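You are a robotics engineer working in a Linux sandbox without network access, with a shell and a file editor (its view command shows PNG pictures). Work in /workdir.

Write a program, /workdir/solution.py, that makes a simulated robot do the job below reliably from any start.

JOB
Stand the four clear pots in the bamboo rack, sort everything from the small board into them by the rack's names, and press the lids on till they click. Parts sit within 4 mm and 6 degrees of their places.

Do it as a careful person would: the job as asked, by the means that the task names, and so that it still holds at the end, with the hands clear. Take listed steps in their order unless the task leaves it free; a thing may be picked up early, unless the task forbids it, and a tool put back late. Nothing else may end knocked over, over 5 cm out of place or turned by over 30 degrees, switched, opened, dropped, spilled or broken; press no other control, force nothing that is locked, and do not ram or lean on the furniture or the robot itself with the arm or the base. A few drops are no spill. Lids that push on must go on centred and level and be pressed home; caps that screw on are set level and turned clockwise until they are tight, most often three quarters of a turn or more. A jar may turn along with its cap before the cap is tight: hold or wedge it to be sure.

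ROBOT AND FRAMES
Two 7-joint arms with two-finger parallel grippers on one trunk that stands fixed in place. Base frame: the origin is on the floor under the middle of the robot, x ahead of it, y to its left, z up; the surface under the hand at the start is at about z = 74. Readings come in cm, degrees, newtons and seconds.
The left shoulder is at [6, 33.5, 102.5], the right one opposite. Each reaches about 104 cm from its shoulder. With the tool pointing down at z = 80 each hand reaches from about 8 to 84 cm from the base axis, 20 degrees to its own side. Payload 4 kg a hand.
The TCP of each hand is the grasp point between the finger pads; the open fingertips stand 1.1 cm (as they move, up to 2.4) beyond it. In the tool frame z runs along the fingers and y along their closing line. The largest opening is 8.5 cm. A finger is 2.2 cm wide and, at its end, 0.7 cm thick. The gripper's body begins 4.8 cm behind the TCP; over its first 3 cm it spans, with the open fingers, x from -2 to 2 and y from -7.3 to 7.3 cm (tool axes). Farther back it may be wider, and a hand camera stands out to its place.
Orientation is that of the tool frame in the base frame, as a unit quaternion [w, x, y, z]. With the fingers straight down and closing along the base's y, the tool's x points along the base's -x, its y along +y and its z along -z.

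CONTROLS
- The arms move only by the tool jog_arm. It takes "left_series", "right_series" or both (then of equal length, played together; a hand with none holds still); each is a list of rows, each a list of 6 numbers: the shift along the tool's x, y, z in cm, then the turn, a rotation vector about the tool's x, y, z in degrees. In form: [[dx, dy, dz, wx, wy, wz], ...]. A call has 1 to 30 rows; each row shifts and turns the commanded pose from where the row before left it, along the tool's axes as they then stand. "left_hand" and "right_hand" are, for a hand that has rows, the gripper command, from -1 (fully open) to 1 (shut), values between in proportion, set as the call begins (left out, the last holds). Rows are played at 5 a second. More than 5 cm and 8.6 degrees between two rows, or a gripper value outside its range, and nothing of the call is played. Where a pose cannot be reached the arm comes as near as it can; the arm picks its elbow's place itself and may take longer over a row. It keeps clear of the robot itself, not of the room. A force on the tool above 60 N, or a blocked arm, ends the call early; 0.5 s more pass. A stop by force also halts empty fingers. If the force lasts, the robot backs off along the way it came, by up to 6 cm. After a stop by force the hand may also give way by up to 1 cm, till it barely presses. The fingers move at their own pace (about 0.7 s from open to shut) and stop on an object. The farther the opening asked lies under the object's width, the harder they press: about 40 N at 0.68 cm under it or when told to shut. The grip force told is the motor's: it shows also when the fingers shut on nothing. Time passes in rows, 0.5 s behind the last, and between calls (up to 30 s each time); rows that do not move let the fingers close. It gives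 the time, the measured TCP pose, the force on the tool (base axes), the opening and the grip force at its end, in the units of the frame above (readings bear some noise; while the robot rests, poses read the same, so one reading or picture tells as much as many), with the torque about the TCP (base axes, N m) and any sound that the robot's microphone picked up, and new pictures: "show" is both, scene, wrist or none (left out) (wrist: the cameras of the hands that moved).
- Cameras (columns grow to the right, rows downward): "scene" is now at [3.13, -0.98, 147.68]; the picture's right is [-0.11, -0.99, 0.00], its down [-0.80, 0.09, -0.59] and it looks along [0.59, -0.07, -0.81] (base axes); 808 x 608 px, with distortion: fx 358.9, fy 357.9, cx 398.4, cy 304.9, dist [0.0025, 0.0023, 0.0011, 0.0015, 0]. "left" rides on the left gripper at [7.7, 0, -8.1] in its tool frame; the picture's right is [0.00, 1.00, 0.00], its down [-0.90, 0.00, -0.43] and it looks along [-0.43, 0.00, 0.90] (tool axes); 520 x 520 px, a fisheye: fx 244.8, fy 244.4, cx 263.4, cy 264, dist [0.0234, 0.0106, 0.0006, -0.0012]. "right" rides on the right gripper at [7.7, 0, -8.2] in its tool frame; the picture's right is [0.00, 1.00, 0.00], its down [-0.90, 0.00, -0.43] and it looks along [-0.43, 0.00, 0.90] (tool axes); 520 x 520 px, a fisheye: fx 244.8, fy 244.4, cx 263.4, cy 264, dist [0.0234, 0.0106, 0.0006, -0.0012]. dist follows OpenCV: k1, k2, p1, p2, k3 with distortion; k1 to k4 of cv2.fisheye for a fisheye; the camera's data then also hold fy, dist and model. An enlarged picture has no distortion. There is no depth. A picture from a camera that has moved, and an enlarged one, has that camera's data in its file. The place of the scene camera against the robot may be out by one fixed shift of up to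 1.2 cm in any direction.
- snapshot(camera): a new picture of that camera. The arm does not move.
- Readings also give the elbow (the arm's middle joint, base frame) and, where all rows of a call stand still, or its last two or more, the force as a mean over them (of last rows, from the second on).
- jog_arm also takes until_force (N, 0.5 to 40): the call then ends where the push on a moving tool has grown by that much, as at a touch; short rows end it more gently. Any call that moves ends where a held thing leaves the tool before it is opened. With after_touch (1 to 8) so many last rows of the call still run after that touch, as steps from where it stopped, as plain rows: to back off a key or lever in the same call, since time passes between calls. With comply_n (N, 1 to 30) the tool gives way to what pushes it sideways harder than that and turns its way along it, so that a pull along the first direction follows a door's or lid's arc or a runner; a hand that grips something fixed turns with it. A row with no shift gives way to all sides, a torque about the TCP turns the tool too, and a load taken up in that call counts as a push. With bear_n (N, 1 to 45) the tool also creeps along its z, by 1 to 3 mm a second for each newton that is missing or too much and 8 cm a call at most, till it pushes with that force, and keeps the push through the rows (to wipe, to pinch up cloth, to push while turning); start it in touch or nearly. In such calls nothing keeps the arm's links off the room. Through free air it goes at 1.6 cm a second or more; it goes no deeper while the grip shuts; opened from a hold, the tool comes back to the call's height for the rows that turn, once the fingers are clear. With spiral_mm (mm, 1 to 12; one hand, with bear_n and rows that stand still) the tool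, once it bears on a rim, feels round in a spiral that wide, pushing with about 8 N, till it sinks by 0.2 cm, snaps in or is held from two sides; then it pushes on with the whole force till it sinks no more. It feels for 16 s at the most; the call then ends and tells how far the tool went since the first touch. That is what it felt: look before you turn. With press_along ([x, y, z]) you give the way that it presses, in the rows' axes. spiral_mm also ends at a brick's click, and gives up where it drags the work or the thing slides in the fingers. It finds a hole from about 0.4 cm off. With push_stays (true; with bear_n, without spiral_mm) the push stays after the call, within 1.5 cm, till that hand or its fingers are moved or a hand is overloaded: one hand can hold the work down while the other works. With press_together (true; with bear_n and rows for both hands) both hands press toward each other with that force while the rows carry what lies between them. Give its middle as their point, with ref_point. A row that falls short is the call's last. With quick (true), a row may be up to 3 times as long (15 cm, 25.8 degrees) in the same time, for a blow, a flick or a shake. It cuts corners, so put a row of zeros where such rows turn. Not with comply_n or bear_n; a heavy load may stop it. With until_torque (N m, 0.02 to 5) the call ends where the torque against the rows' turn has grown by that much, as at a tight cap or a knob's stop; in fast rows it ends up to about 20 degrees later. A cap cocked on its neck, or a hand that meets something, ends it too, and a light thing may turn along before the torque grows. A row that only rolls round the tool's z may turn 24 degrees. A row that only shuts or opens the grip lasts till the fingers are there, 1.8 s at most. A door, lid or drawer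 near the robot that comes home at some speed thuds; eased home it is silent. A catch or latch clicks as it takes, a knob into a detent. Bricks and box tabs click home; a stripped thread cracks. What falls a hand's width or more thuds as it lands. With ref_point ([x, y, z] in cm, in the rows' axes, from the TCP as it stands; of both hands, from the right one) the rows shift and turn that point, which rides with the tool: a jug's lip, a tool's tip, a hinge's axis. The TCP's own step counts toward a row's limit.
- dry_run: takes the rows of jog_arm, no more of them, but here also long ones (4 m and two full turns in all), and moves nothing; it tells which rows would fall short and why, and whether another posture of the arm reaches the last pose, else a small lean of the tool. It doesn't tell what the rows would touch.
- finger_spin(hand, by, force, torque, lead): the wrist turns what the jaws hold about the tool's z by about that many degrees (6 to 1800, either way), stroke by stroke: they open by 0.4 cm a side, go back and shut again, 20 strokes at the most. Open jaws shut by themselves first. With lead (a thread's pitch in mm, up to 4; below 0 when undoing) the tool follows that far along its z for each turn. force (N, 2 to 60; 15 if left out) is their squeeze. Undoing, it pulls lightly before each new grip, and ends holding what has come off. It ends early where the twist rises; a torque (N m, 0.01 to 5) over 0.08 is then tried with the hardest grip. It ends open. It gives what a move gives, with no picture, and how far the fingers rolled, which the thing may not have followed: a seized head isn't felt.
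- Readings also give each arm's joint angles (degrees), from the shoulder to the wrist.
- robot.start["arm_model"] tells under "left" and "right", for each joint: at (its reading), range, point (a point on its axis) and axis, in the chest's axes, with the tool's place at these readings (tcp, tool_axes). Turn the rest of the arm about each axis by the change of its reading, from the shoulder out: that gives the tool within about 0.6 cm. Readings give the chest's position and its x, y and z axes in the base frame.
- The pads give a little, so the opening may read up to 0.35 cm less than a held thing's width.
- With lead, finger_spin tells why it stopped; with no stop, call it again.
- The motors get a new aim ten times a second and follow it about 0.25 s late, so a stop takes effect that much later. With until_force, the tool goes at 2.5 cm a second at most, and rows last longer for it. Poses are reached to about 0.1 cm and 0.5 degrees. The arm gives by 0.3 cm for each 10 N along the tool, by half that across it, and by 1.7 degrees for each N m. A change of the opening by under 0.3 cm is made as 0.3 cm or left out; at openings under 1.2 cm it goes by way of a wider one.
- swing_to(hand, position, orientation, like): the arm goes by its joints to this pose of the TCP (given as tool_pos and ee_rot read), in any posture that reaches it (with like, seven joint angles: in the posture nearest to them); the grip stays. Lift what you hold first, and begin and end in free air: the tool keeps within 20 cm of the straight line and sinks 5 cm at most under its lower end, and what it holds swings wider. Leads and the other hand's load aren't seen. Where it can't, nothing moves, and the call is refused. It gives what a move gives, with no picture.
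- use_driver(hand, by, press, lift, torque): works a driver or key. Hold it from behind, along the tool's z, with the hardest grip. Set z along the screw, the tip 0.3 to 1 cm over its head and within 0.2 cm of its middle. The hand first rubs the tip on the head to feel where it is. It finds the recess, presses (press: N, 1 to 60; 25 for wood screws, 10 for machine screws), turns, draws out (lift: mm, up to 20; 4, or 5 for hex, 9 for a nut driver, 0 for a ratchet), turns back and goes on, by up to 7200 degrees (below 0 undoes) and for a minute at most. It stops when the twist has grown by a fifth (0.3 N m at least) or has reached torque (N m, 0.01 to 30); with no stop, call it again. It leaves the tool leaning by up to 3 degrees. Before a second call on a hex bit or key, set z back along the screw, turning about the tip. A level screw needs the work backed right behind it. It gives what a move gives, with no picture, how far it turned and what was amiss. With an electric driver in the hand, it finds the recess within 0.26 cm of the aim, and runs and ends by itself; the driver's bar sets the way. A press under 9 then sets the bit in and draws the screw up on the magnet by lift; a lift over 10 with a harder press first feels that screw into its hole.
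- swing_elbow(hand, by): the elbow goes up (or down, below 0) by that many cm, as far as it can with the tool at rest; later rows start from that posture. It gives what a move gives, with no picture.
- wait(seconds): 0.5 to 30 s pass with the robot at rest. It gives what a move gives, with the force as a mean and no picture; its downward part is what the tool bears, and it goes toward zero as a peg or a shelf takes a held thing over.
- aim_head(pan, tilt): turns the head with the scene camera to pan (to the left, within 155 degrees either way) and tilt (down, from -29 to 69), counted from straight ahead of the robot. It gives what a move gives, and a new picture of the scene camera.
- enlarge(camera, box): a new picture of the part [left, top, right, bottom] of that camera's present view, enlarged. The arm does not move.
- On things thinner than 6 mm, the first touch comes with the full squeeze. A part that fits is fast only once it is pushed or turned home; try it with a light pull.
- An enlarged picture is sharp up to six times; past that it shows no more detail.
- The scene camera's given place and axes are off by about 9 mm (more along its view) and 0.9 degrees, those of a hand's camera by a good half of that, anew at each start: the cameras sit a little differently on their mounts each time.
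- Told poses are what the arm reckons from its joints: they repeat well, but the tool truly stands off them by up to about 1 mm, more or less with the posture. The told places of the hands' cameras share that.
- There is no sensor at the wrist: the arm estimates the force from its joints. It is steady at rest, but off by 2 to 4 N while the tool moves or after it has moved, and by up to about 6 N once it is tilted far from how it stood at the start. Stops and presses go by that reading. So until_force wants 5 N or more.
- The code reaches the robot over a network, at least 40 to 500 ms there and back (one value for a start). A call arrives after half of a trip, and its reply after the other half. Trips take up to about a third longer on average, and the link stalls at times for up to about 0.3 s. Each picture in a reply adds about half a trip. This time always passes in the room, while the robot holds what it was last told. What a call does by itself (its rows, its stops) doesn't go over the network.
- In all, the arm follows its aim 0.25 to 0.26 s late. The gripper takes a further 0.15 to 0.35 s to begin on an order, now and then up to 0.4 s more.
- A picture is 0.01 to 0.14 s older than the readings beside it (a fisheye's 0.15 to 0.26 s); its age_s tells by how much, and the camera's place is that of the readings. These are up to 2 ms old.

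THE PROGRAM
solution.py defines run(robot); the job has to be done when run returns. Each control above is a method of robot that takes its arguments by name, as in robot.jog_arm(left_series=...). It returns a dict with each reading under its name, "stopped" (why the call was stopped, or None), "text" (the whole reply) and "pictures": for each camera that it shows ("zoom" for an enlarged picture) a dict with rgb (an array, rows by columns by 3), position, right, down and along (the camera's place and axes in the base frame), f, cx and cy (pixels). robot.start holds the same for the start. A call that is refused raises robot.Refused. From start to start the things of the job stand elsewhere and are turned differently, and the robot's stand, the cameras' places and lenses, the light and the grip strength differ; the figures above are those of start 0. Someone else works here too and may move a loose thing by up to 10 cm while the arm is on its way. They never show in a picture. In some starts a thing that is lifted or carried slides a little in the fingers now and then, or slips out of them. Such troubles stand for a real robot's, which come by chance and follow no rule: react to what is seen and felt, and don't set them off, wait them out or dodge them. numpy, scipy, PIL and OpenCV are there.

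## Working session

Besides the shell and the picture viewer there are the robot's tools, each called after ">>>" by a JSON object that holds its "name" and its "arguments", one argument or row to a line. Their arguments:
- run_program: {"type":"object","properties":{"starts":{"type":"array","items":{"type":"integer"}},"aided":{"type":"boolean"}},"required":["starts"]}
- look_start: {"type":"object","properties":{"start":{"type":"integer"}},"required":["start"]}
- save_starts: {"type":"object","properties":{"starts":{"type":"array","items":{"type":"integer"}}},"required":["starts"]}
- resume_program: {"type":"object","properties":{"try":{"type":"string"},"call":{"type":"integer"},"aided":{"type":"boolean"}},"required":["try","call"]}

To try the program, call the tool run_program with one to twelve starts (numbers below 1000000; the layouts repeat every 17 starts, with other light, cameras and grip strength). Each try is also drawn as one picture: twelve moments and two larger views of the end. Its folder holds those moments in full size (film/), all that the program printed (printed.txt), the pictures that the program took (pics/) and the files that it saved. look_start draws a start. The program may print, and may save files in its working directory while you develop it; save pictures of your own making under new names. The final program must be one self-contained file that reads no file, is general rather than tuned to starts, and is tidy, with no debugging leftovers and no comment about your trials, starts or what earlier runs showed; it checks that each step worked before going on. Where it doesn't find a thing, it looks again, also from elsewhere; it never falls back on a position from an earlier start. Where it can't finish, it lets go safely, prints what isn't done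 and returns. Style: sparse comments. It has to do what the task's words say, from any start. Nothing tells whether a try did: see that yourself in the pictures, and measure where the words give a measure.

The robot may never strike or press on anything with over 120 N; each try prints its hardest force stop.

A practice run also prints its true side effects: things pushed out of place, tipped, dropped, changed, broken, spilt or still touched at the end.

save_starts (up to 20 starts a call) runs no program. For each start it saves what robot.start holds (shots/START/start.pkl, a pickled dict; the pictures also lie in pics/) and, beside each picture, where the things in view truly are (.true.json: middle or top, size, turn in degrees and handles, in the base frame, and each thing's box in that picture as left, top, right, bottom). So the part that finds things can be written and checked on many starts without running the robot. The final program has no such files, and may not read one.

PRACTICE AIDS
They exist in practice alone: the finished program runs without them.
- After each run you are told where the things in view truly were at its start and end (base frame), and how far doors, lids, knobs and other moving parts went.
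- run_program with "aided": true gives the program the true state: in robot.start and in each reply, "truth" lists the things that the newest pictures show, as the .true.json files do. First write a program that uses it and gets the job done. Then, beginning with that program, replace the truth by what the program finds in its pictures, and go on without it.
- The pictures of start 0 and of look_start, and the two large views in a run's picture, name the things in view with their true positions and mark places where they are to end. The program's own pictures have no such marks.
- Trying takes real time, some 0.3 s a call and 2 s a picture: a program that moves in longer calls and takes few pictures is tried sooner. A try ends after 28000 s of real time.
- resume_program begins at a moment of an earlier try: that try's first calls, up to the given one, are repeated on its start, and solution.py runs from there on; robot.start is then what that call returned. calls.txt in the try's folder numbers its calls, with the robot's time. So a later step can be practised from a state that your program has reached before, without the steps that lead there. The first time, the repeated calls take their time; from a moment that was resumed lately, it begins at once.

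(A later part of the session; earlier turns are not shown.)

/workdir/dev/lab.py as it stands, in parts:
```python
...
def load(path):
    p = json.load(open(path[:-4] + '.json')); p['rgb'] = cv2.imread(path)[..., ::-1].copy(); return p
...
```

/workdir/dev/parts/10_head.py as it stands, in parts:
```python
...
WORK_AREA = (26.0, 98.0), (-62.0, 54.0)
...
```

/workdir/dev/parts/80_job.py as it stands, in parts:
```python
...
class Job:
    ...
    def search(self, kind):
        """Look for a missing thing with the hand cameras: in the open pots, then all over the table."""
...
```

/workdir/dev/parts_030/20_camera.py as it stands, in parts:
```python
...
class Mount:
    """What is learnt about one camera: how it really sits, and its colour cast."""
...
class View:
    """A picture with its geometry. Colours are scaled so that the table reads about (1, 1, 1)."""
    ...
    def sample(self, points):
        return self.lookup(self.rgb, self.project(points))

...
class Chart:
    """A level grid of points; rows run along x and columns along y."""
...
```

>>> {"name": "save_starts", "arguments": {
  "starts": [240,241,242,243,244,245,246,247,248,249,250,251,252,253,254,255,256,257,258,259]
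}}

```text
shots/240: start.pkl, pics/000_scene.true.json, pics/000_right.true.json, pics/000_left.true.json
shots/241: start.pkl, pics/000_scene.true.json, pics/000_right.true.json, pics/000_left.true.json
shots/242: start.pkl, pics/000_scene.true.json, pics/000_right.true.json, pics/000_left.true.json
shots/243: start.pkl, pics/000_scene.true.json, pics/000_right.true.json, pics/000_left.true.json
shots/244: start.pkl, pics/000_scene.true.json, pics/000_right.true.json, pics/000_left.true.json
shots/245: start.pkl, pics/000_scene.true.json, pics/000_right.true.json, pics/000_left.true.json
shots/246: start.pkl, pics/000_scene.true.json, pics/000_right.true.json, pics/000_left.true.json
shots/247: start.pkl, pics/000_scene.true.json, pics/000_right.true.json, pics/000_left.true.json
shots/248: start.pkl, pics/000_scene.true.json, pics/000_right.true.json, pics/000_left.true.json
shots/249: start.pkl, pics/000_scene.true.json, pics/000_right.true.json, pics/000_left.true.json
shots/250: start.pkl, pics/000_scene.true.json, pics/000_right.true.json, pics/000_left.true.json
shots/251: start.pkl, pics/000_scene.true.json, pics/000_right.true.json, pics/000_left.true.json
shots/252: start.pkl, pics/000_scene.true.json, pics/000_right.true.json, pics/000_left.true.json
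shots/253: start.pkl, pics/000_scene.true.json, pics/000_right.true.json, pics/000_left.true.json
shots/254: start.pkl, pics/000_scene.true.json, pics/000_right.true.json, pics/000_left.true.json
shots/255: start.pkl, pics/000_scene.true.json, pics/000_right.true.json, pics/000_left.true.json
shots/256: start.pkl, pics/000_scene.true.json, pics/000_right.true.json, pics/000_left.true.json
shots/257: start.pkl, pics/000_scene.true.json, pics/000_right.true.json, pics/000_left.true.json
shots/258: start.pkl, pics/000_scene.true.json, pics/000_right.true.json, pics/000_left.true.json
shots/259: start.pkl, pics/000_scene.true.json, pics/000_right.true.json, pics/000_left.true.json
```

>>> {"name": "save_starts", "arguments": {
  "starts": [260,261,262,263,264,265,266,267,268,269,270,271,272,273,274,275,276,277,278,279]
}}

```text
shots/260: start.pkl, pics/000_scene.true.json, pics/000_right.true.json, pics/000_left.true.json
shots/261: start.pkl, pics/000_scene.true.json, pics/000_right.true.json, pics/000_left.true.json
shots/262: start.pkl, pics/000_scene.true.json, pics/000_right.true.json, pics/000_left.true.json
shots/263: start.pkl, pics/000_scene.true.json, pics/000_right.true.json, pics/000_left.true.json
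shots/264: start.pkl, pics/000_scene.true.json, pics/000_right.true.json, pics/000_left.true.json
shots/265: start.pkl, pics/000_scene.true.json, pics/000_right.true.json, pics/000_left.true.json
shots/266: start.pkl, pics/000_scene.true.json, pics/000_right.true.json, pics/000_left.true.json
shots/267: start.pkl, pics/000_scene.true.json, pics/000_right.true.json, pics/000_left.true.json
shots/268: start.pkl, pics/000_scene.true.json, pics/000_right.true.json, pics/000_left.true.json
shots/269: start.pkl, pics/000_scene.true.json, pics/000_right.true.json, pics/000_left.true.json
shots/270: start.pkl, pics/000_scene.true.json, pics/000_right.true.json, pics/000_left.true.json
shots/271: start.pkl, pics/000_scene.true.json, pics/000_right.true.json, pics/000_left.true.json
shots/272: start.pkl, pics/000_scene.true.json, pics/000_right.true.json, pics/000_left.true.json
shots/273: start.pkl, pics/000_scene.true.json, pics/000_right.true.json, pics/000_left.true.json
shots/274: start.pkl, pics/000_scene.true.json, pics/000_right.true.json, pics/000_left.true.json
shots/275: start.pkl, pics/000_scene.true.json, pics/000_right.true.json, pics/000_left.true.json
shots/276: start.pkl, pics/000_scene.true.json, pics/000_right.true.json, pics/000_left.true.json
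shots/277: start.pkl, pics/000_scene.true.json, pics/000_right.true.json, pics/000_left.true.json
shots/278: start.pkl, pics/000_scene.true.json, pics/000_right.true.json, pics/000_left.true.json
shots/279: start.pkl, pics/000_scene.true.json, pics/000_right.true.json, pics/000_left.true.json
```

>>> {"name": "save_starts", "arguments": {
  "starts": [280,281,282,283,284,285,286,287,288,289,290,291,292,293,294,295,296,297,298,299]
}}

```text
shots/280: start.pkl, pics/000_scene.true.json, pics/000_right.true.json, pics/000_left.true.json
shots/281: start.pkl, pics/000_scene.true.json, pics/000_right.true.json, pics/000_left.true.json
shots/282: start.pkl, pics/000_scene.true.json, pics/000_right.true.json, pics/000_left.true.json
shots/283: start.pkl, pics/000_scene.true.json, pics/000_right.true.json, pics/000_left.true.json
shots/284: start.pkl, pics/000_scene.true.json, pics/000_right.true.json, pics/000_left.true.json
shots/285: start.pkl, pics/000_scene.true.json, pics/000_right.true.json, pics/000_left.true.json
shots/286: start.pkl, pics/000_scene.true.json, pics/000_right.true.json, pics/000_left.true.json
shots/287: start.pkl, pics/000_scene.true.json, pics/000_right.true.json, pics/000_left.true.json
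shots/288: start.pkl, pics/000_scene.true.json, pics/000_right.true.json, pics/000_left.true.json
shots/289: start.pkl, pics/000_scene.true.json, pics/000_right.true.json, pics/000_left.true.json
shots/290: start.pkl, pics/000_scene.true.json, pics/000_right.true.json, pics/000_left.true.json
shots/291: start.pkl, pics/000_scene.true.json, pics/000_right.true.json, pics/000_left.true.json
shots/292: start.pkl, pics/000_scene.true.json, pics/000_right.true.json, pics/000_left.true.json
shots/293: start.pkl, pics/000_scene.true.json, pics/000_right.true.json, pics/000_left.true.json
shots/294: start.pkl, pics/000_scene.true.json, pics/000_right.true.json, pics/000_left.true.json
shots/295: start.pkl, pics/000_scene.true.json, pics/000_right.true.json, pics/000_left.true.json
shots/296: start.pkl, pics/000_scene.true.json, pics/000_right.true.json, pics/000_left.true.json
shots/297: start.pkl, pics/000_scene.true.json, pics/000_right.true.json, pics/000_left.true.json
shots/298: start.pkl, pics/000_scene.true.json, pics/000_right.true.json, pics/000_left.true.json
shots/299: start.pkl, pics/000_scene.true.json, pics/000_right.true.json, pics/000_left.true.json
```

>>> {"name": "save_starts", "arguments": {
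  "starts": [300,301,302,303,304,305,306,307,308,309,310,311,312,313,314,315,316,317,318,319]
}}

```text
shots/300: start.pkl, pics/000_scene.true.json, pics/000_right.true.json, pics/000_left.true.json
shots/301: start.pkl, pics/000_scene.true.json, pics/000_right.true.json, pics/000_left.true.json
shots/302: start.pkl, pics/000_scene.true.json, pics/000_right.true.json, pics/000_left.true.json
shots/303: start.pkl, pics/000_scene.true.json, pics/000_right.true.json, pics/000_left.true.json
shots/304: start.pkl, pics/000_scene.true.json, pics/000_right.true.json, pics/000_left.true.json
shots/305: start.pkl, pics/000_scene.true.json, pics/000_right.true.json, pics/000_left.true.json
shots/306: start.pkl, pics/000_scene.true.json, pics/000_right.true.json, pics/000_left.true.json
shots/307: start.pkl, pics/000_scene.true.json, pics/000_right.true.json, pics/000_left.true.json
shots/308: start.pkl, pics/000_scene.true.json, pics/000_right.true.json, pics/000_left.true.json
shots/309: start.pkl, pics/000_scene.true.json, pics/000_right.true.json, pics/000_left.true.json
shots/310: start.pkl, pics/000_scene.true.json, pics/000_right.true.json, pics/000_left.true.json
shots/311: start.pkl, pics/000_scene.true.json, pics/000_right.true.json, pics/000_left.true.json
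shots/312: start.pkl, pics/000_scene.true.json, pics/000_right.true.json, pics/000_left.true.json
shots/313: start.pkl, pics/000_scene.true.json, pics/000_right.true.json, pics/000_left.true.json
shots/314: start.pkl, pics/000_scene.true.json, pics/000_right.true.json, pics/000_left.true.json
shots/315: start.pkl, pics/000_scene.true.json, pics/000_right.true.json, pics/000_left.true.json
shots/316: start.pkl, pics/000_scene.true.json, pics/000_right.true.json, pics/000_left.true.json
shots/317: start.pkl, pics/000_scene.true.json, pics/000_right.true.json, pics/000_left.true.json
shots/318: start.pkl, pics/000_scene.true.json, pics/000_right.true.json, pics/000_left.true.json
shots/319: start.pkl, pics/000_scene.true.json, pics/000_right.true.json, pics/000_left.true.json
```

>>> {"name": "save_starts", "arguments": {
  "starts": [320,321,322,323,324,325,326,327,328,329,330,331,332,333,334,335,336,337,338,339]
}}

```text
shots/320: start.pkl, pics/000_scene.true.json, pics/000_right.true.json, pics/000_left.true.json
shots/321: start.pkl, pics/000_scene.true.json, pics/000_right.true.json, pics/000_left.true.json
shots/322: start.pkl, pics/000_scene.true.json, pics/000_right.true.json, pics/000_left.true.json
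shots/323: start.pkl, pics/000_scene.true.json, pics/000_right.true.json, pics/000_left.true.json
shots/324: start.pkl, pics/000_scene.true.json, pics/000_right.true.json, pics/000_left.true.json
shots/325: start.pkl, pics/000_scene.true.json, pics/000_right.true.json, pics/000_left.true.json
shots/326: start.pkl, pics/000_scene.true.json, pics/000_right.true.json, pics/000_left.true.json
shots/327: start.pkl, pics/000_scene.true.json, pics/000_right.true.json, pics/000_left.true.json
shots/328: start.pkl, pics/000_scene.true.json, pics/000_right.true.json, pics/000_left.true.json
shots/329: start.pkl, pics/000_scene.true.json, pics/000_right.true.json, pics/000_left.true.json
shots/330: start.pkl, pics/000_scene.true.json, pics/000_right.true.json, pics/000_left.true.json
shots/331: start.pkl, pics/000_scene.true.json, pics/000_right.true.json, pics/000_left.true.json
shots/332: start.pkl, pics/000_scene.true.json, pics/000_right.true.json, pics/000_left.true.json
shots/333: start.pkl, pics/000_scene.true.json, pics/000_right.true.json, pics/000_left.true.json
shots/334: start.pkl, pics/000_scene.true.json, pics/000_right.true.json, pics/000_left.true.json
shots/335: start.pkl, pics/000_scene.true.json, pics/000_right.true.json, pics/000_left.true.json
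shots/336: start.pkl, pics/000_scene.true.json, pics/000_right.true.json, pics/000_left.true.json
shots/337: start.pkl, pics/000_scene.true.json, pics/000_right.true.json, pics/000_left.true.json
shots/338: start.pkl, pics/000_scene.true.json, pics/000_right.true.json, pics/000_left.true.json
shots/339: start.pkl, pics/000_scene.true.json, pics/000_right.true.json, pics/000_left.true.json
```

>>> {"name": "save_starts", "arguments": {
  "starts": [340,341,342,343,344,345,346,347,348,349,350,351,352,353,354,355,356,357,358,359]
}}

```text
shots/340: start.pkl, pics/000_scene.true.json, pics/000_right.true.json, pics/000_left.true.json
shots/341: start.pkl, pics/000_scene.true.json, pics/000_right.true.json, pics/000_left.true.json
shots/342: start.pkl, pics/000_scene.true.json, pics/000_right.true.json, pics/000_left.true.json
shots/343: start.pkl, pics/000_scene.true.json, pics/000_right.true.json, pics/000_left.true.json
shots/344: start.pkl, pics/000_scene.true.json, pics/000_right.true.json, pics/000_left.true.json
shots/345: start.pkl, pics/000_scene.true.json, pics/000_right.true.json, pics/000_left.true.json
shots/346: start.pkl, pics/000_scene.true.json, pics/000_right.true.json, pics/000_left.true.json
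shots/347: start.pkl, pics/000_scene.true.json, pics/000_right.true.json, pics/000_left.true.json
shots/348: start.pkl, pics/000_scene.true.json, pics/000_right.true.json, pics/000_left.true.json
shots/349: start.pkl, pics/000_scene.true.json, pics/000_right.true.json, pics/000_left.true.json
shots/350: start.pkl, pics/000_scene.true.json, pics/000_right.true.json, pics/000_left.true.json
shots/351: start.pkl, pics/000_scene.true.json, pics/000_right.true.json, pics/000_left.true.json
shots/352: start.pkl, pics/000_scene.true.json, pics/000_right.true.json, pics/000_left.true.json
shots/353: start.pkl, pics/000_scene.true.json, pics/000_right.true.json, pics/000_left.true.json
shots/354: start.pkl, pics/000_scene.true.json, pics/000_right.true.json, pics/000_left.true.json
shots/355: start.pkl, pics/000_scene.true.json, pics/000_right.true.json, pics/000_left.true.json
shots/356: start.pkl, pics/000_scene.true.json, pics/000_right.true.json, pics/000_left.true.json
shots/357: start.pkl, pics/000_scene.true.json, pics/000_right.true.json, pics/000_left.true.json
shots/358: start.pkl, pics/000_scene.true.json, pics/000_right.true.json, pics/000_left.true.json
shots/359: start.pkl, pics/000_scene.true.json, pics/000_right.true.json, pics/000_left.true.json
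```

```bash
cd /workdir/dev; cat > t47.py <<'EOF'
from lab import *
import re
seen={}
for d in sorted(glob.glob('/workdir/runs/*_start*'))+sorted(glob.glob('/workdir/shots/*')):
    s=int(re.search(r'(\d+)$',d).group(1))
    if s in seen: continue
    row=[]
    for c in ('left','right','scene'):
        f=sorted(glob.glob(f'{d}/pics/000_{c}.png'))
        if not f: break
        p=load(f[0])
        m=Mount(); v=View(p,m,74.0)
        raw=v.sample(Chart(WORK_AREA,74.,1.0).points)/m.gain
        ok=raw.min(-1)>20
        row.append((1/m.gain,(raw[ok].min(-1)>245).mean(), p['rgb'].mean()))
    if len(row)==3: seen[s]=row
print(len(seen))
for k,c in enumerate(('left','right','scene')):
    o=sorted(seen,key=lambda s:-seen[s][k][2])
    print(c)
    for s in o[:8]+o[-6:]: print('  ',s,s%17,seen[s][k][0].round(),round(seen[s][k][1],2),round(seen[s][k][2]))
    print('  median',np.median([seen[s][k][0] for s in o],axis=0),np.median([seen[s][k][2] for s in o]))
EOF
python t47.py
```

```text
239
left
   24 7 [174. 171. 168.] 0.0 117
   273 1 [198. 190. 188.] 0.03 116
   348 8 [179. 168. 157.] 0.0 116
   332 9 [184. 175. 164.] 0.0 114
   14 14 [173. 165. 160.] 0.0 114
   328 5 [173. 169. 157.] 0.0 113
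   53 2 [164. 160. 152.] 0.0 113
   73 5 [181. 175. 179.] 0.02 112
   353 13 [96. 92. 87.] 0.0 65
   275 3 [99. 95. 90.] 0.0 65
   29 12 [93. 92. 91.] 0.0 64
   218 14 [95. 91. 87.] 0.0 64
   23 6 [99. 93. 88.] 0.0 61
   71 3 [88. 85. 80.] 0.0 59
  median [137.5  131.78 126.9 ] 88.34741370808679
right
   76 8 [255. 255. 254.] 0.41 167
   26 9 [238. 240. 242.] 0.13 119
   220 16 [212. 198. 189.] 0.01 116
   289 0 [208. 206. 198.] 0.04 115
   283 11 [199. 195. 189.] 0.01 115
   27 10 [202. 196. 190.] 0.01 114
   292 3 [197. 174. 165.] 0.01 108
   83 15 [196. 194. 185.] 0.01 108
   60 9 [119. 114. 108.] 0.0 66
   282 10 [116. 115. 115.] 0.0 66
   276 4 [121. 109.  96.] 0.0 65
   72 4 [113. 112. 110.] 0.0 65
   218 14 [116. 113. 107.] 0.0 65
   335 12 [110. 106. 100.] 0.0 64
  median [146.43 142.59 135.95] 83.48725345167652
scene
   30 13 [172. 164. 152.] 0.0 146
   321 15 [171. 161. 150.] 0.0 143
   325 2 [159. 159. 160.] 0.0 141
   53 2 [170. 164. 155.] 0.0 141
   58 7 [169. 165. 155.] 0.0 141
   25 8 [190. 172. 163.] 0.0 138
   63 12 [159. 153. 148.] 0.0 138
   69 1 [157. 153. 145.] 0.0 136
   313 7 [115. 108. 104.] 0.0 91
   218 14 [103. 106. 104.] 0.0 90
   311 5 [103. 102. 100.] 0.0 90
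   52 1 [114. 109. 107.] 0.0 90
   277 5 [126. 119. 112.] 0.0 87
   86 1 [56. 55. 53.] 0.0 47
  median [133.72 128.45 124.78] 108.31970047333681
```

>>> {"name": "save_starts", "arguments": {
  "starts": [76,86]
}}

```text
shots/76: start.pkl, pics/000_scene.true.json, pics/000_right.true.json, pics/000_left.true.json
shots/86: start.pkl, pics/000_scene.true.json, pics/000_right.true.json, pics/000_left.true.json
```

```bash
cd /workdir/dev; python - <<'EOF'
from lab import *
for s,c in (76,'right'),(86,'scene'),(26,'right'):
    for f in glob.glob(f'/workdir/shots/{s}/pics/000_{c}.png')+glob.glob(f'/workdir/runs/*_start{s}/pics/000_{c}.png'):
        print(f, cv2.imread(f).mean().round())
for s,c in (76,'right'),(76,'left'),(86,'zoom'),(76,'zoom'):
    fs=sorted(glob.glob(f'/workdir/runs/033_start{s}/pics/*_{c}.png'),key=lambda f:int(os.path.basename(f).split('_')[0]))
    print(s,c,[int(cv2.imread(f).mean()) for f in fs][:45])
EOF
```

```text
/workdir/shots/76/pics/000_right.png 167.0
/workdir/runs/033_start76/pics/000_right.png 167.0
/workdir/shots/86/pics/000_scene.png 47.0
/workdir/runs/033_start86/pics/000_scene.png 47.0
/workdir/shots/26/pics/000_right.png 119.0
/workdir/runs/012_start26/pics/000_right.png 119.0
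/workdir/runs/019_start26/pics/000_right.png 119.0
76 right [166, 162, 158, 166, 175, 160, 156, 167, 156, 158, 173, 168, 151, 170, 175, 166, 165, 170, 170, 172, 158, 175, 175, 176, 161, 170, 172, 170, 169, 174, 163, 172, 167]
76 left [86, 74, 74, 77, 71, 68, 75, 74, 67, 73, 77, 84, 79, 62, 82, 71, 82, 72, 86, 84, 83, 95, 76, 88, 85, 80, 78, 79, 80, 79, 94, 63, 64, 85, 77, 87]
86 zoom [45, 39, 44, 55, 43, 44, 54, 44, 44, 55, 44, 44, 55, 44, 45]
76 zoom [107, 95, 90, 120, 100, 90, 120, 100, 90, 120, 101, 90, 120, 101, 91, 120, 101, 91, 120, 101, 91, 121, 102, 91, 122, 102, 91, 122, 102, 91, 122, 96, 93, 122, 96, 93, 122, 96, 92, 122, 101, 90, 122, 101, 91]
```

```bash
cd /workdir/dev; cat parts/10_head.py parts/30_fit.py parts/40_find.py
```

```text
"""Stand four pots in the rack, sort the vegetables into them by name, and press the lids on.

Lengths are in cm and angles in degrees, in the robot's base frame unless said otherwise.
"""
from collections import Counter
from contextlib import suppress
from dataclasses import dataclass, field, replace
from itertools import product

import cv2
import numpy as np
from numpy.linalg import norm
from scipy import ndimage, optimize

HANDS = ("left", "right")
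SIDE = {"left": 1, "right": -1}
UP = np.array([0.0, 0.0, 1.0])
FINGERS_DOWN = np.diag([-1.0, 1.0, -1.0])
FULL_OPENING, GENTLE_GRIP = 8.5, 0.55
STILL = [0.0] * 6
WRIST, LINK_RADIUS, JOINT_MARGIN = 31.0, 6.8, 15.0
HOME = {"left": ((50, 46, 112), 50, [-25, 21, -12, 68, 4, 92, 143]),
        "right": ((54, -34, 113), -45, [12, 24, 23, 62, -9, 96, 143])}
WAY_HOME = {"left": (50, 44, 112), "right": (50, -22, 110)}
WIDE_BERTH = 0.8
TRIES, MOST_STEPS = 6, 80
HOVER, PRESS_LEAN = 7.0, 0.2
FISHEYE_EDGE = 1.15
TABLE_GUESS = 74.0
WORK_AREA = (26.0, 98.0), (-62.0, 54.0)

RACK_HALF, RACK_HEIGHT = (21.0, 6.6), 2.0
WELL_ALONG, WELL_BACK = (-15.3, -5.1, 5.1, 15.3), 1.1
WELLS = range(len(WELL_ALONG))
WELL_RADIUS, WELL_BEVEL, WELL_FLOOR = 4.42, 0.2, 0.6
STRIP_HALF, STRIP_MIDDLE = (20.45, 1.03), -5.07
BOARD_HALF, BOARD_HEIGHT = (10.7, 9.7), 1.4
RIM_RADIUS, RIM_HEIGHT, RIM_THICKNESS = 4.37, 5.3, 0.3
FOOT_RADIUS, POT_FLOOR = 4.2, 0.4
RIMS = WELL_FLOOR + RIM_HEIGHT
LID_RADIUS, LID_THICKNESS, PLUG_DEPTH = 4.7, 0.35, 0.6
KNOB_RADIUS, KNOB_TOP = 1.2, 2.7
SHEET_HALF, SHEET_HEIGHT, SHEET_LEAN, SHEET_DEPTH = 21.0, 30.0, 15.0, 22.0

WANTED = {"onion": 3, "jalapeno": 2, "thyme": 1, "scallion": 1}
EXPECTED = {"pot": len(WELLS), "lid": len(WELLS), **WANTED}
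HALF_SIZE = {"onion": (1.65, 1.65, 1.6), "jalapeno": (3.1, 1.05, 1.0),
             "thyme": (3.0, 1.2, 0.9), "scallion": (3.0, 1.5, 1.05)}


class Setback(Exception):
    """A step did not work out; look again and choose anew."""


def attempt(step, *arguments):
    """Tells whether the step worked."""
    try:
        step(*arguments)
    except Setback as setback:
        print(f"Setback: {setback}.")
        return False
    return True


# ---------------------------------------------------------------- geometry

def unit(v):
    return v / np.maximum(norm(v, axis=-1, keepdims=True), 1e-9)


def turn(rotation_vector):
    return cv2.Rodrigues(np.radians(np.asarray(rotation_vector, float)))[0]


def turn_vector(rotation):
    return np.degrees(cv2.Rodrigues(np.ascontiguousarray(rotation))[0].ravel())


def about_z(angle):
    return turn([0, 0, angle])


def heading(angle):
    return np.array([np.cos(np.radians(angle)), np.sin(np.radians(angle)), 0.0])


def bearing(v):
    return np.degrees(np.arctan2(v[1], v[0]))


def wrap(angle, span=360):
    return (angle + span / 2) % span - span / 2


def angle_between(a, b):
    return np.degrees(np.arccos(np.clip(unit(a) @ unit(b), -1, 1)))


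def align(a, b):
    """The smallest rotation that takes direction a to direction b."""
    return turn(unit(np.cross(a, b)) * angle_between(a, b))


def at_height(p, z):
    return np.array([p[0], p[1], z])


def flat_distance(a, b):
    return float(norm(np.asarray(a)[:2] - np.asarray(b)[:2]))


def ring(count):
    a = np.linspace(0, 2 * np.pi, count, endpoint=False)
    return np.c_[np.cos(a), np.sin(a), np.zeros(count)]


@dataclass
class Pose:
    p: np.ndarray
    R: np.ndarray = field(default_factory=lambda: np.eye(3))

    def __matmul__(self, other):
        if isinstance(other, Pose):
            return Pose(self.p + self.R @ other.p, self.R @ other.R)
        return self.p + np.asarray(other, float) @ self.R.T

    def inverse(self):
        return Pose(-self.R.T @ self.p, self.R.T)

    def shifted(self, by):
        return Pose(self.p + by, self.R)

    def raised_to(self, z):
        return Pose(at_height(self.p, max(z, self.p[2])), self.R)

    def nudged(self, x):
        """Shifted by x[:3] and turned by x[3:], both in the outer frame."""
        return Pose(self.p + x[:3], turn(x[3:6]) @ self.R)

    @property
    def axis(self):
        return self.R[:, 2]

    @property
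    def tilt(self):
        return angle_between(self.axis, UP)


def hand_turn(yaw, roll=0, pitch=0):
    """Fingers down, then leant: pitch is about the closing line, roll tilts that line."""
    return about_z(yaw) @ turn([roll, pitch, 0]) @ FINGERS_DOWN


def yaw_and_lean(R):
    upright = align(R[:, 2], -UP) @ R
    yaw = bearing(-upright[:, 0])
    return yaw, turn_vector(about_z(-yaw) @ R @ FINGERS_DOWN)[:2]


def to_quaternion(R):
    v = np.radians(turn_vector(R))
    return [float(np.cos(norm(v) / 2))] + (unit(v) * np.sin(norm(v) / 2)).tolist()


def from_quaternion(q):
    v = np.array(q[1:], float)
    return turn(unit(v) * np.degrees(2 * np.arctan2(norm(v), q[0])))


@dataclass(eq=False)
class Thing:
    """Origins: a pot's rim, a lid's seating face, the top of the rack or board, a piece's middle."""
    kind: str
    pose: Pose
    parts: tuple = ()

    @property
    def p(self):
        return self.pose.p


def near(thing, other):
    return thing.kind == other.kind and flat_distance(thing.p, other.p) < (1.8 if thing.kind in WANTED else 4.0)


def fingertip(width):
    """How far the fingertips stand beyond the TCP at this opening."""
    return np.sqrt(5.75 ** 2 - (3.7 - (FULL_OPENING - width) / 2) ** 2) - 3.3


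# ---------------------------------------------------------------- fitting outlines to pictures

RIDGE, ANY_STEP = "ridge", "any step"
TRACE_STEP = 0.04


def rectangle(half, spacing):
    points, outward = [], []
    for axis, side in product((0, 1), (1, -1)):
        for t in np.linspace(0.5 - half[1 - axis], half[1 - axis] - 0.5, max(4, int(2 * half[1 - axis] / spacing))):
            outward.append(side * np.eye(3)[axis])
            points.append(outward[-1] * half[axis] + t * np.eye(3)[1 - axis])
    return np.array(points), np.array(outward)


def outlines(thing, eye):
    """Edges in a thing's own frame: points, outward and upward directions, and the change of colour outward."""
    def silhouette(points, outward, bottom, top):
        near = np.sum((eye - points) * outward, axis=1) > 0
        return points + np.where(near, bottom, top)[:, None] * UP, outward, UP

    kind = thing.kind
    if thing.parts:
        return outlines(Thing(kind, thing.pose), eye) + [(points + part.p, *rest) for part in thing.parts
                                                        for points, *rest in outlines(part, eye - part.p)]
    if kind == "pot":
        return [(RIM_RADIUS * ring(90), ring(90), UP, RIDGE)]
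    if kind == "foot":
        return [(FOOT_RADIUS * ring(90), ring(90), UP, (-0.2, 0, -1.6))]
    if kind == "well":
        return [(WELL_RADIUS * ring(48), ring(48), UP, (0.3, 0.3, 0))]
    if kind == "lid":
        return [(*silhouette(LID_RADIUS * ring(90), ring(90), 0, LID_THICKNESS), (0.7, -0.7, 0))]
    if kind == "board":
        return [(*silhouette(*rectangle(BOARD_HALF, 0.8), -BOARD_HEIGHT, 0), (-0.4, 0, 0.4))]
    if kind == "rack":
        strip, outward = rectangle(STRIP_HALF, 0.8)
        return [(strip + [0, STRIP_MIDDLE, 0], outward, UP, (0, 0, -0.4)),
                (*silhouette(*rectangle(RACK_HALF, 1.2), -RACK_HEIGHT, 0), (-0.4, 0, 0.4))]
    outward = ring(48) @ align(UP, eye).T
    return [(HALF_SIZE[kind][0] * outward, outward, unit(eye), ANY_STEP)]


def contrast(rgb, look):
    """How strongly the sought edge shows at each place of profiles that run across it."""
    level = ndimage.uniform_filter1d(rgb.mean(axis=2), 15, axis=1) + 0.1
    if look == RIDGE:
        smooth = ndimage.gaussian_filter1d(rgb, 1.5, axis=1)
        before, after = (np.maximum(smooth - np.roll(smooth, shift, axis=1), 0) for shift in (7, -7))
        return np.sqrt(before * after).max(axis=2) / level
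    slope = 5 * ndimage.gaussian_filter1d(rgb, 2, axis=1, order=1)
    return (norm(slope, axis=2) / 2 if look == ANY_STEP else slope @ np.array(look)) / level


class Trace:
    """The edges that a picture shows near a thing's outline, measured square to the lines of sight."""

    def __init__(self, view, thing, reach):
        eye, pose = view.pose.p, thing.pose
        self.offsets = TRACE_STEP * np.arange(-int(reach / TRACE_STEP) - 10, int(reach / TRACE_STEP) + 11)
        parts = []
        for local, outward, up, look in outlines(thing, pose.inverse() @ eye):
            points, tangent = pose @ local, np.cross(up, outward) @ pose.R.T
            across = unit(np.cross(tangent, eye - points))
            across *= np.sign(np.sum(across * (outward @ pose.R.T), axis=1))[:, None]
            grid = points[:, None] + self.offsets[:, None] * across[:, None]
            rgb = sum(view.sample(grid + t * tangent[:, None]) for t in (-0.1, 0, 0.1)) / 3
            shown = ndimage.minimum_filter1d(view.shows(grid), 15, axis=1, mode="constant")
            parts.append((local, across, contrast(rgb, look) * shown, shown[:, len(self.offsets) // 2]))
        self.local, self.across, strength, self.shown = map(np.concatenate, zip(*parts))
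        self.points = pose @ self.local
        self.grain = 0.02 + 0.4 * norm(self.points - eye, axis=1) / view.focal[0]
        before, after = np.roll(strength, 1, axis=1), np.roll(strength, -1, axis=1)
        peak = (strength > 0.03) & (strength > before) & (strength >= after) & (before != 0) & (after != 0)
        self.index, place = np.nonzero(peak)
        fraction = (after - before)[peak] / (2 * strength - before - after)[peak] / 2
        self.offset = self.offsets[place] + TRACE_STEP * fraction
        self.weight = np.tanh(strength[peak] / 0.15)
        self.support = np.zeros_like(strength)
        self.support[peak] = self.weight
        self.support = ndimage.grey_dilation(self.support, structure=-0.05 * np.arange(-4, 5)[None] ** 2)

    def score(self, shifts):
        place = np.clip(np.round((shifts - self.offsets[0]) / TRACE_STEP), 0, len(self.offsets) - 1).astype(int)
        return self.support[np.arange(len(self.points)), place].sum(axis=-1)

    def close(self, shifts=0.0):
        """Weights of the edges that lie on the outline, once it is shifted so."""
        miss = (self.offset - (shifts + np.zeros(len(self.points)))[self.index]) / self.grain[self.index]
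        return self.weight * np.clip(1 - (miss / 3) ** 2, 0, 1) ** 2


@dataclass
class Fit:
    pose: Pose
    support: float
    shown: float


def fit(view, thing, slack, about=None):
    """Move a thing onto its outline in the picture. slack: how far it may be off, along and round about's axes."""
    slack = np.array(slack, float)
    about = about or Pose(thing.p)
    random, x, pose = np.random.default_rng(0), np.zeros(6), thing.pose
    size = norm(outlines(thing, UP)[0][0], axis=1).max()
    wide = min(2.0, 2 * (slack[:2].max() + slack[2] / 4 + np.radians(slack[3:].max()) * size))
    for reach in (wide, 0.4, 0.2):
        trace = Trace(view, replace(thing, pose=pose), reach)
        if len(trace.index) < 8:
            return Fit(thing.pose, 0.0, 0.0)
        levers = np.radians(np.cross(trace.points - about.p, trace.across))
        moves = np.c_[trace.across @ about.R, levers @ about.R] * slack
        rows, wanted = moves[trace.index], trace.offset + (moves @ x)[trace.index]
        here = moves @ x
        if reach > 0.2:
            count = max(3, np.count_nonzero(slack))
            picks = random.choice(len(rows), (1500, count), p=trace.weight / trace.weight.sum())
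            a, b = rows[picks] / 0.06, wanted[picks, None] / 0.06
            trials = np.vstack([x, np.linalg.solve(a.mT @ a + np.eye(6), a.mT @ b)[..., 0]])
            x = trials[np.argmax(trace.score(trials @ moves.T - here) - 0.4 * np.sum(trials ** 2, axis=1))]
        for _ in range(5):
            weighted = rows.T * trace.close(moves @ x - here) / trace.grain[trace.index] ** 2 / 4
            x = np.linalg.solve(weighted @ rows + np.eye(6), weighted @ wanted)
        pose = about @ Pose(x[:3] * slack[:3], turn(x[3:] * slack[3:])) @ about.inverse() @ thing.pose
    support = trace.score(moves @ x - here) / max(trace.shown.sum(), 0.25 * len(trace.shown))
    return Fit(pose, support, trace.shown.mean())


def fit_freely(view, thing, across, depth, tilt):
    """Fit with slack across the line of sight, and along it as a share of the distance."""
    sight = view.pose.p - thing.p
    return fit(view, thing, (across, across, depth * norm(sight), tilt, tilt, tilt), Pose(thing.p, align(UP, sight)))


def sliding(cm, degrees=0.0):
    return cm, cm, 0, 0, 0, degrees


def calibrate(views, things, mounts):
    """Find the cameras' mounting errors from several views of the same things. Returns the things' change of height."""
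    def place(x):
        errors, shifts = np.split(x[1:].reshape(-1, 6), [len(mounts)])
        for mount, error in zip(mounts.values(), errors):
            mount.error = error
        return [thing.pose.nudged(np.r_[shift[:2], x[0], 0, 0, shift[5]]) for thing, shift in zip(things, shifts)]

    def misses(x):
        poses, cameras = place(x), {id(view): view.pose.inverse() for view in views}
        return np.concatenate([np.sum(planes * (cameras[id(view)] @ poses[i] @ local), axis=1)
                               for view, i, local, planes in sightings] + [x / prior])

    looseness = [(0.9, 0.7) if name == "scene" else (0.4, 0.4) for name in mounts] + [(3.0, 3.0)] * len(things)
    prior = np.r_[0.15, np.repeat(looseness, 3)]
    x = np.concatenate([[0.0]] + [mount.error for mount in mounts.values()] + [np.zeros(6 * len(things))])
    for slack in (1.0, 0.2):
        sightings = []
        for view, (i, pose) in product(views, enumerate(place(x))):
            seen = fit(view, replace(things[i], pose=pose), (slack, slack, slack / 2, slack / 2, slack / 2, slack))
            if seen.support > 0.4 and seen.shown > 0.4:
                trace = Trace(view, replace(things[i], pose=seen.pose), 0.2)
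                weight = trace.close()
                index, offset = trace.index[weight > 0.1], trace.offset[weight > 0.1]
                sight = unit(trace.points[index] + offset[:, None] * trace.across[index] - view.pose.p)
                planes = trace.across[index] - sight * np.sum(sight * trace.across[index], axis=1)[:, None]
                scale = np.sqrt(weight[weight > 0.1]) / trace.grain[index] / 2
                sightings.append((view, i, trace.local[index], planes @ view.pose.R * scale[:, None]))
        slopes = optimize.approx_fprime(x, misses, 1e-4)
        for spread in (np.inf, np.inf, 8, 4, 2, 1, 1):
            miss = misses(x)
            trust = 1 / np.sqrt(1 + (miss / spread) ** 2)
            trust[-len(x):] = 1
            x = x - np.linalg.lstsq(slopes * trust[:, None], miss * trust)[0]
    for thing, pose in zip(things, place(x)):
        thing.pose = pose
    return x[0]


# ---------------------------------------------------------------- finding things

SURE = {"pot": 0.55, "lid": 0.5, "onion": 0.58, "rack": 0.4}
# Lightness against the surroundings, redness and grain.
GREEN_TRAITS = {"jalapeno": (-0.35, -0.33, 0.014), "thyme": (-0.43, -0.11, 0.03), "scallion": (0.2, -0.29, 0.035)}
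TRAIT_SPREAD = 0.15, 0.07, 0.01
# Places along a piece, and its half width there.
GREEN_SHAPES = {"jalapeno": ((-2.9, -2.4, -1.9, 0, 1.8, 2.9), (0.15, 0.3, 0.95, 1.05, 0.75, 0.25)),
                "thyme": ((-2.8, -1.6, -1.1, 0, 1.9, 2.8), (0.25, 0.25, 0.6, 1.0, 1.2, 0.6)),
                "scallion": ((-3.15, 3.15), (1.55, 1.55))}


class Colours:
    """Which materials the colours could be."""

    def __init__(self, rgb):
        red, self.light, blue = np.moveaxis(np.log(np.maximum(rgb, 0) + 0.04), -1, 0)
        self.red, self.blue = red, blue = red - self.light, blue - self.light
        self.wood = (red > 0.09) & (blue < -0.38)
        self.teal = (red < -0.35) & (blue > np.minimum(red + 0.1, -0.6))
        self.leaf = (red < 0.03 - 0.04 * (blue + 0.45)) & (blue < -0.42) & ~self.teal
        self.paper = (self.light + 2 * (red - blue) > 0.3) & (blue > -0.33) & (red > -0.05)
        self.tan = (blue < -0.12) & (blue > -0.85) & (red > -0.1) & (red < 0.27)
        self.skin = self.tan & (red < np.minimum(0.05 - 0.3 * blue, 0.19))


def box(half_u, half_v, u0=0.0, v0=0.0):
    return lambda u, v: (np.abs(u - u0) < half_u) & (np.abs(v - v0) < half_v)


def frame(half_u, half_v, width, v0=0.0):
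    return lambda u, v: box(half_u + width, half_v + width)(u, v - v0) & ~box(half_u, half_v)(u, v - v0)


def band(inner, outer):
    return lambda u, v: (np.hypot(u, v) >= inner) & (np.hypot(u, v) < outer)


def leafy(kind, grown=0.0):
    places, widths = GREEN_SHAPES[kind]
    return lambda u, v: (np.abs(v) < np.interp(u, places, widths) + grown) & (np.abs(u) < places[-1] + grown)


def matches(chart, layers, reach, least, spacing, yaws=(0,)):
    """Poses, best first, where the weighted means of (image, shape, weight) layers add up to enough."""
    x, y = chart.step * np.mgrid[-chart.cells(reach):chart.cells(reach) + 1, -chart.cells(reach):chart.cells(reach) + 1]
    scores = np.zeros((len(yaws),) + chart.points.shape[:2], np.float32)
    for score, yaw in zip(scores, yaws):
        c, s, _ = heading(yaw)
        for image, shape, weight in layers:
            kernel = shape(c * x + s * y, c * y - s * x).astype(np.float32)
            kernel *= weight / kernel.sum()
            score += cv2.filter2D(image.astype(np.float32), -1, kernel, borderType=cv2.BORDER_CONSTANT)
    best, found = scores.max(axis=0), []
    for row, column in peaks(best, least, chart.cells(spacing / 2)):
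        pose = Pose(chart.points[row, column], about_z(yaws[scores[:, row, column].argmax()]))
        if all(flat_distance(pose.p, other.p) > spacing for other in found):
            found.append(pose)
    return found


def find_table(view, z):
    """The part of the work area that is table top, which is bluer than floor and wall."""
    chart = Chart(WORK_AREA, z, 0.25)
    blue = np.where(view.shows(chart.points), Colours(blur(view.sample(chart.points), 1)).blue, -0.3)
    edges = []
    for profile in np.percentile(blue, 85, axis=1), np.percentile(blue[chart.cells(20):], 85, axis=0):
        rise = (profile[4:] - profile[:-4])[:chart.cells(24)] * (profile[4:][:chart.cells(24)] > -0.1)
        edges.append(rise.argmax() + 2 if rise.max() > 0.035 else 0)
    near, right, _ = chart.points[tuple(edges)]
    return (near, WORK_AREA[0][1]), (right, WORK_AREA[1][1])


def find_sheets(view, area, z):
    """Instruction sheets that stand on the table, each by the middle of its bottom edge."""
    chart = Chart(area, z, 0.4)
    colours = Colours(blur(view.sample(chart.points), 0.5))
    warmth = np.where(colours.wood, 0, colours.red - colours.blue)
    warmer, lighter = (ndimage.correlate1d(image, [-1, 0, 0, 0, 1], axis=0) for image in (warmth, colours.light))
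    edge = np.clip(warmer / 0.07, -1, 1) * (lighter > 0) * view.shows(chart.points)
    paper = np.clip(warmth / 0.1, 0, 1)
    layers = [(edge, box(SHEET_HALF, 0.6), 1),
              (paper, box(SHEET_HALF, 1, v0=1.2), 2), (paper, box(SHEET_HALF + 2, 1, v0=1.2), -2)]
    return [Thing("sheet", pose) for pose in matches(chart, layers, 24, 0.45, 36, np.arange(-116, -63, 1.0))]


def read_labels(view, rack):
    """The name in front of each well, by likeness to the names written out."""
    v, u = np.mgrid[0.85:-0.85:-0.05, -4.7:4.7:0.05]
    likeness = []
    for along in WELL_ALONG:
        light = view.sample(rack.pose @ np.dstack([u + along, v + STRIP_MIDDLE, 0 * u])).mean(axis=2)
        ink = 1 - light / blur(cv2.dilate(light, disc(12)), 8)
        likeness.append([max(cv2.matchTemplate(ink, written(name, width), cv2.TM_CCOEFF_NORMED).max()
                             for width in np.arange(0.9, 1.2, 0.02)) for name in WANTED])
    wells, names = optimize.linear_sum_assignment(likeness, maximize=True)
    return {list(WANTED)[name]: int(well) for well, name in zip(wells, names)}


def written(name, letter_width):
    page = np.zeros((200, 1000), np.uint8)
    cv2.putText(page, name.upper(), (20, 150), cv2.FONT_HERSHEY_SIMPLEX, 4, 255, 12)
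    x, y, width, height = cv2.boundingRect(page)
    size = min(176, int(20 * letter_width * len(name))), 24
    word = cv2.resize(page[y:y + height, x:x + width], size, interpolation=cv2.INTER_AREA)
    return blur(np.pad(word, ((2, 2), ((180 - size[0]) // 2,) * 2)), 2)


def find_rack(view, area, z, known):
    chart = Chart(area, z + RACK_HEIGHT, 0.5)
    colours = Colours(blur(view.sample(chart.points), 0.5))
    layers = [(colours.paper, box(*STRIP_HALF, v0=STRIP_MIDDLE), 0.4),
              (colours.wood, frame(*STRIP_HALF, 1, STRIP_MIDDLE), 0.7),
              (colours.wood, box(*RACK_HALF), 0.2), (colours.wood, frame(*RACK_HALF, 1.5), -0.3)]
    guesses = matches(chart, layers, 24, 0.3, 8, range(-180, 1, 2))[:4]
    guesses += [Pose(at_height(known.p, chart.z), known.pose.R)] if known else []
    fits = [fit(view, Thing("rack", pose), sliding(0.7, 2)) for pose in guesses]
    best = max(fits, key=lambda seen: seen.support * seen.shown, default=None)
    return best.pose if best and best.support > SURE["rack"] else None


def find_board(view, area, z):
    chart = Chart(area, z + BOARD_HEIGHT, 0.5)
    wood = Colours(blur(view.sample(chart.points), 0.5)).wood
    layers = [(wood, box(*BOARD_HALF), 1), (wood, frame(*BOARD_HALF, 1.5), -1)]
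    guesses = matches(chart, layers, 17, 0.55, 30, range(-90, 90, 3))
    fits = [fit(view, Thing("board", pose), sliding(0.5, 2)) for pose in guesses]
    return next((Thing("board", seen.pose) for seen in fits if seen.support > 0.3), None)


def find_pots(view, area, z):
    chart = Chart(area, z + RIM_HEIGHT + WELL_FLOOR / 2, 0.12)
    rgb = blur(view.sample(chart.points), 0.7)
    ridge = np.tanh(cv2.morphologyEx(rgb, cv2.MORPH_TOPHAT, disc(3)).max(axis=2) / (rgb.mean(axis=2) + 0.1) / 0.15)
    layers = [(ridge, band(RIM_RADIUS - 0.2, RIM_RADIUS + 0.2), 1), (ridge, band(RIM_RADIUS - 1, RIM_RADIUS + 1), -1)]
    return confirmed(view, "pot", matches(chart, layers, 5.5, 0.1, 6)[:8])


def find_lids(view, area, z):
    guesses = []
    for height in PLUG_DEPTH, 3.5, RIMS + 0.5:
        chart = Chart(area, z + height, 0.25)
        teal = Colours(blur(view.sample(chart.points), 0.7)).teal
        layers = [(teal, band(0, LID_RADIUS - 0.2), 1), (teal, band(LID_RADIUS, LID_RADIUS + 1), -0.5)]
        guesses += matches(chart, layers, 6, 0.55, 6)
    return confirmed(view, "lid", guesses)


def confirmed(view, kind, guesses, whole=0.0):
    """The guesses whose outline shows, moved onto it, clearest first. whole: the share of all of it that must."""
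    slack = (0.2, 0.03, 0) if kind == "onion" else (0.5, 0.03, 3)
    fits = [fit_freely(view, Thing(kind, pose), *slack) for pose in guesses]
    things = []
    for seen in sorted(fits, key=lambda seen: -seen.support):
        thing = Thing(kind, seen.pose)
        if seen.support > SURE[kind] and seen.shown > max(0.35, whole / seen.support) and is_apart(view, thing, things):
            things.append(thing)
    return things


def is_apart(view, thing, others):
    return not any(near(Thing(thing.kind, Pose(view.onto(thing.p, other.p[2]))), other) for other in others)


def find_pieces(view, area, z, known):
    greens = find_greens(view, area, z, known)
    return greens + [onion for onion in find_onions(view, area, z)
                     if not any(covers(green, view.onto(onion.p, green.p[2]), 0.3) for green in greens)]


def find_onions(view, area, z):
    """Round outlines about a pale middle. One that lies high, or shows its tan root end, has to be clearer."""
    radius, likely, unlikely = HALF_SIZE["onion"][2], [], []
    for lift in (0, 1.4, 2.8) if view.fisheye else (0,):
        chart = Chart(area, z + lift + radius, 0.2)
        colours, roundness = Colours(blur(view.sample(chart.points), 0.7)), 0
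        for way in ring(24):
            outward = unit(np.cross(view.pose.p - chart.points, way))
            inner, outer = (view.sample(chart.points + (radius + step) * outward) for step in (-0.15, 0.2))
            roundness += np.tanh(norm(inner - outer, axis=2) / (inner.mean(axis=2) + 0.1) / 0.3) / 24
        for guesses, tint in (unlikely if lift else likely, colours.skin), (unlikely, colours.tan):
            share = blur(tint & view.shows(chart.points), 4)
            cells = peaks(roundness * share * (share > 0.6), 0.35, chart.cells(0.8))
            guesses += [Pose(chart.points[cell]) for cell in cells[:16]]
    onions = confirmed(view, "onion", unlikely, 0.7)
    return onions + [onion for onion in confirmed(view, "onion", likely) if is_apart(view, onion, onions)]


def find_greens(view, area, z, known):
    """Jalapenos, thyme and scallions, each with its x axis along its length."""
    coarse = Chart(area, z + 1.0, 0.3)
    leaf = Colours(view.sample(coarse.points)).leaf & view.shows(coarse.points)
    found = []
    for spot in matches(coarse, [(leaf, band(0, 1.2), 1)], 1.5, 0.45, 2):
        if not any(covers(piece, spot.p, 0.4) for piece in found):
            likely = [thing.kind for thing in known if flat_distance(thing.p, spot.p) < 3]
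            found += shape_of_green(view, Chart(around(spot.p, 6.5), coarse.z, 0.13), found, likely)
    return found


def covers(piece, points, margin):
    local = piece.pose.inverse() @ points
    return box(*np.add(HALF_SIZE[piece.kind][:2], margin))(local[..., 0], local[..., 1])


def shape_of_green(view, chart, others, likely):
    """The piece in the middle of a chart, if there is one."""
    colours, spot = Colours(blur(view.sample(chart.points), 0.8)), chart.points.mean(axis=(0, 1))
    hidden, distance = ~view.shows(chart.points), norm(chart.points - spot, axis=2)
    free = ~np.any([hidden, *(covers(other, chart.points, 0.2) for other in others)], axis=0)
    leaf = colours.leaf & free
    surround = free & ~leaf & (np.abs(distance - 4.2) < 0.9)
    if surround.sum() < 60:
        return []
    lighter = colours.light - np.median(colours.light[surround])
    grain = np.minimum(np.abs(lighter - blur(lighter, 1.5)), 0.04)
    stalks = free & (lighter > 0.1) & (colours.blue < -0.08) & ~colours.wood
    ends = {"thyme": [(grain, box(0.6, 0.6, -2), 10)], "scallion": [(stalks & ~leaf, box(1.4, 1.5, -1.4), 0.4)]}
    readings = []
    for kind in GREEN_SHAPES:
        layers = [(leaf + 0.35 * hidden, leafy(kind), 1), *ends.get(kind, []),
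                  (leaf, lambda u, v: leafy(kind, 0.7)(u, v) & ~leafy(kind)(u, v), -1)]
        pieces = [Thing(kind, pose) for pose in matches(chart, layers, 4.2, 0.4, 3, range(0, 360, 5))]
        piece = next((piece for piece in pieces if covers(piece, spot, 0.5)), None)
        body = piece and leaf & covers(piece, chart.points, -0.2)
        if np.any(body):
            traits = [np.percentile(trait[body], at) for trait, at in ((lighter, 80), (colours.red, 30), (grain, 30))]
            unlike = norm(np.subtract(traits, GREEN_TRAITS[kind]) / TRAIT_SPREAD)
            readings.append((unlike - 2 * (kind in likely), piece))
    return [piece for _, piece in sorted(readings, key=lambda reading: reading[0])[:1]]
```

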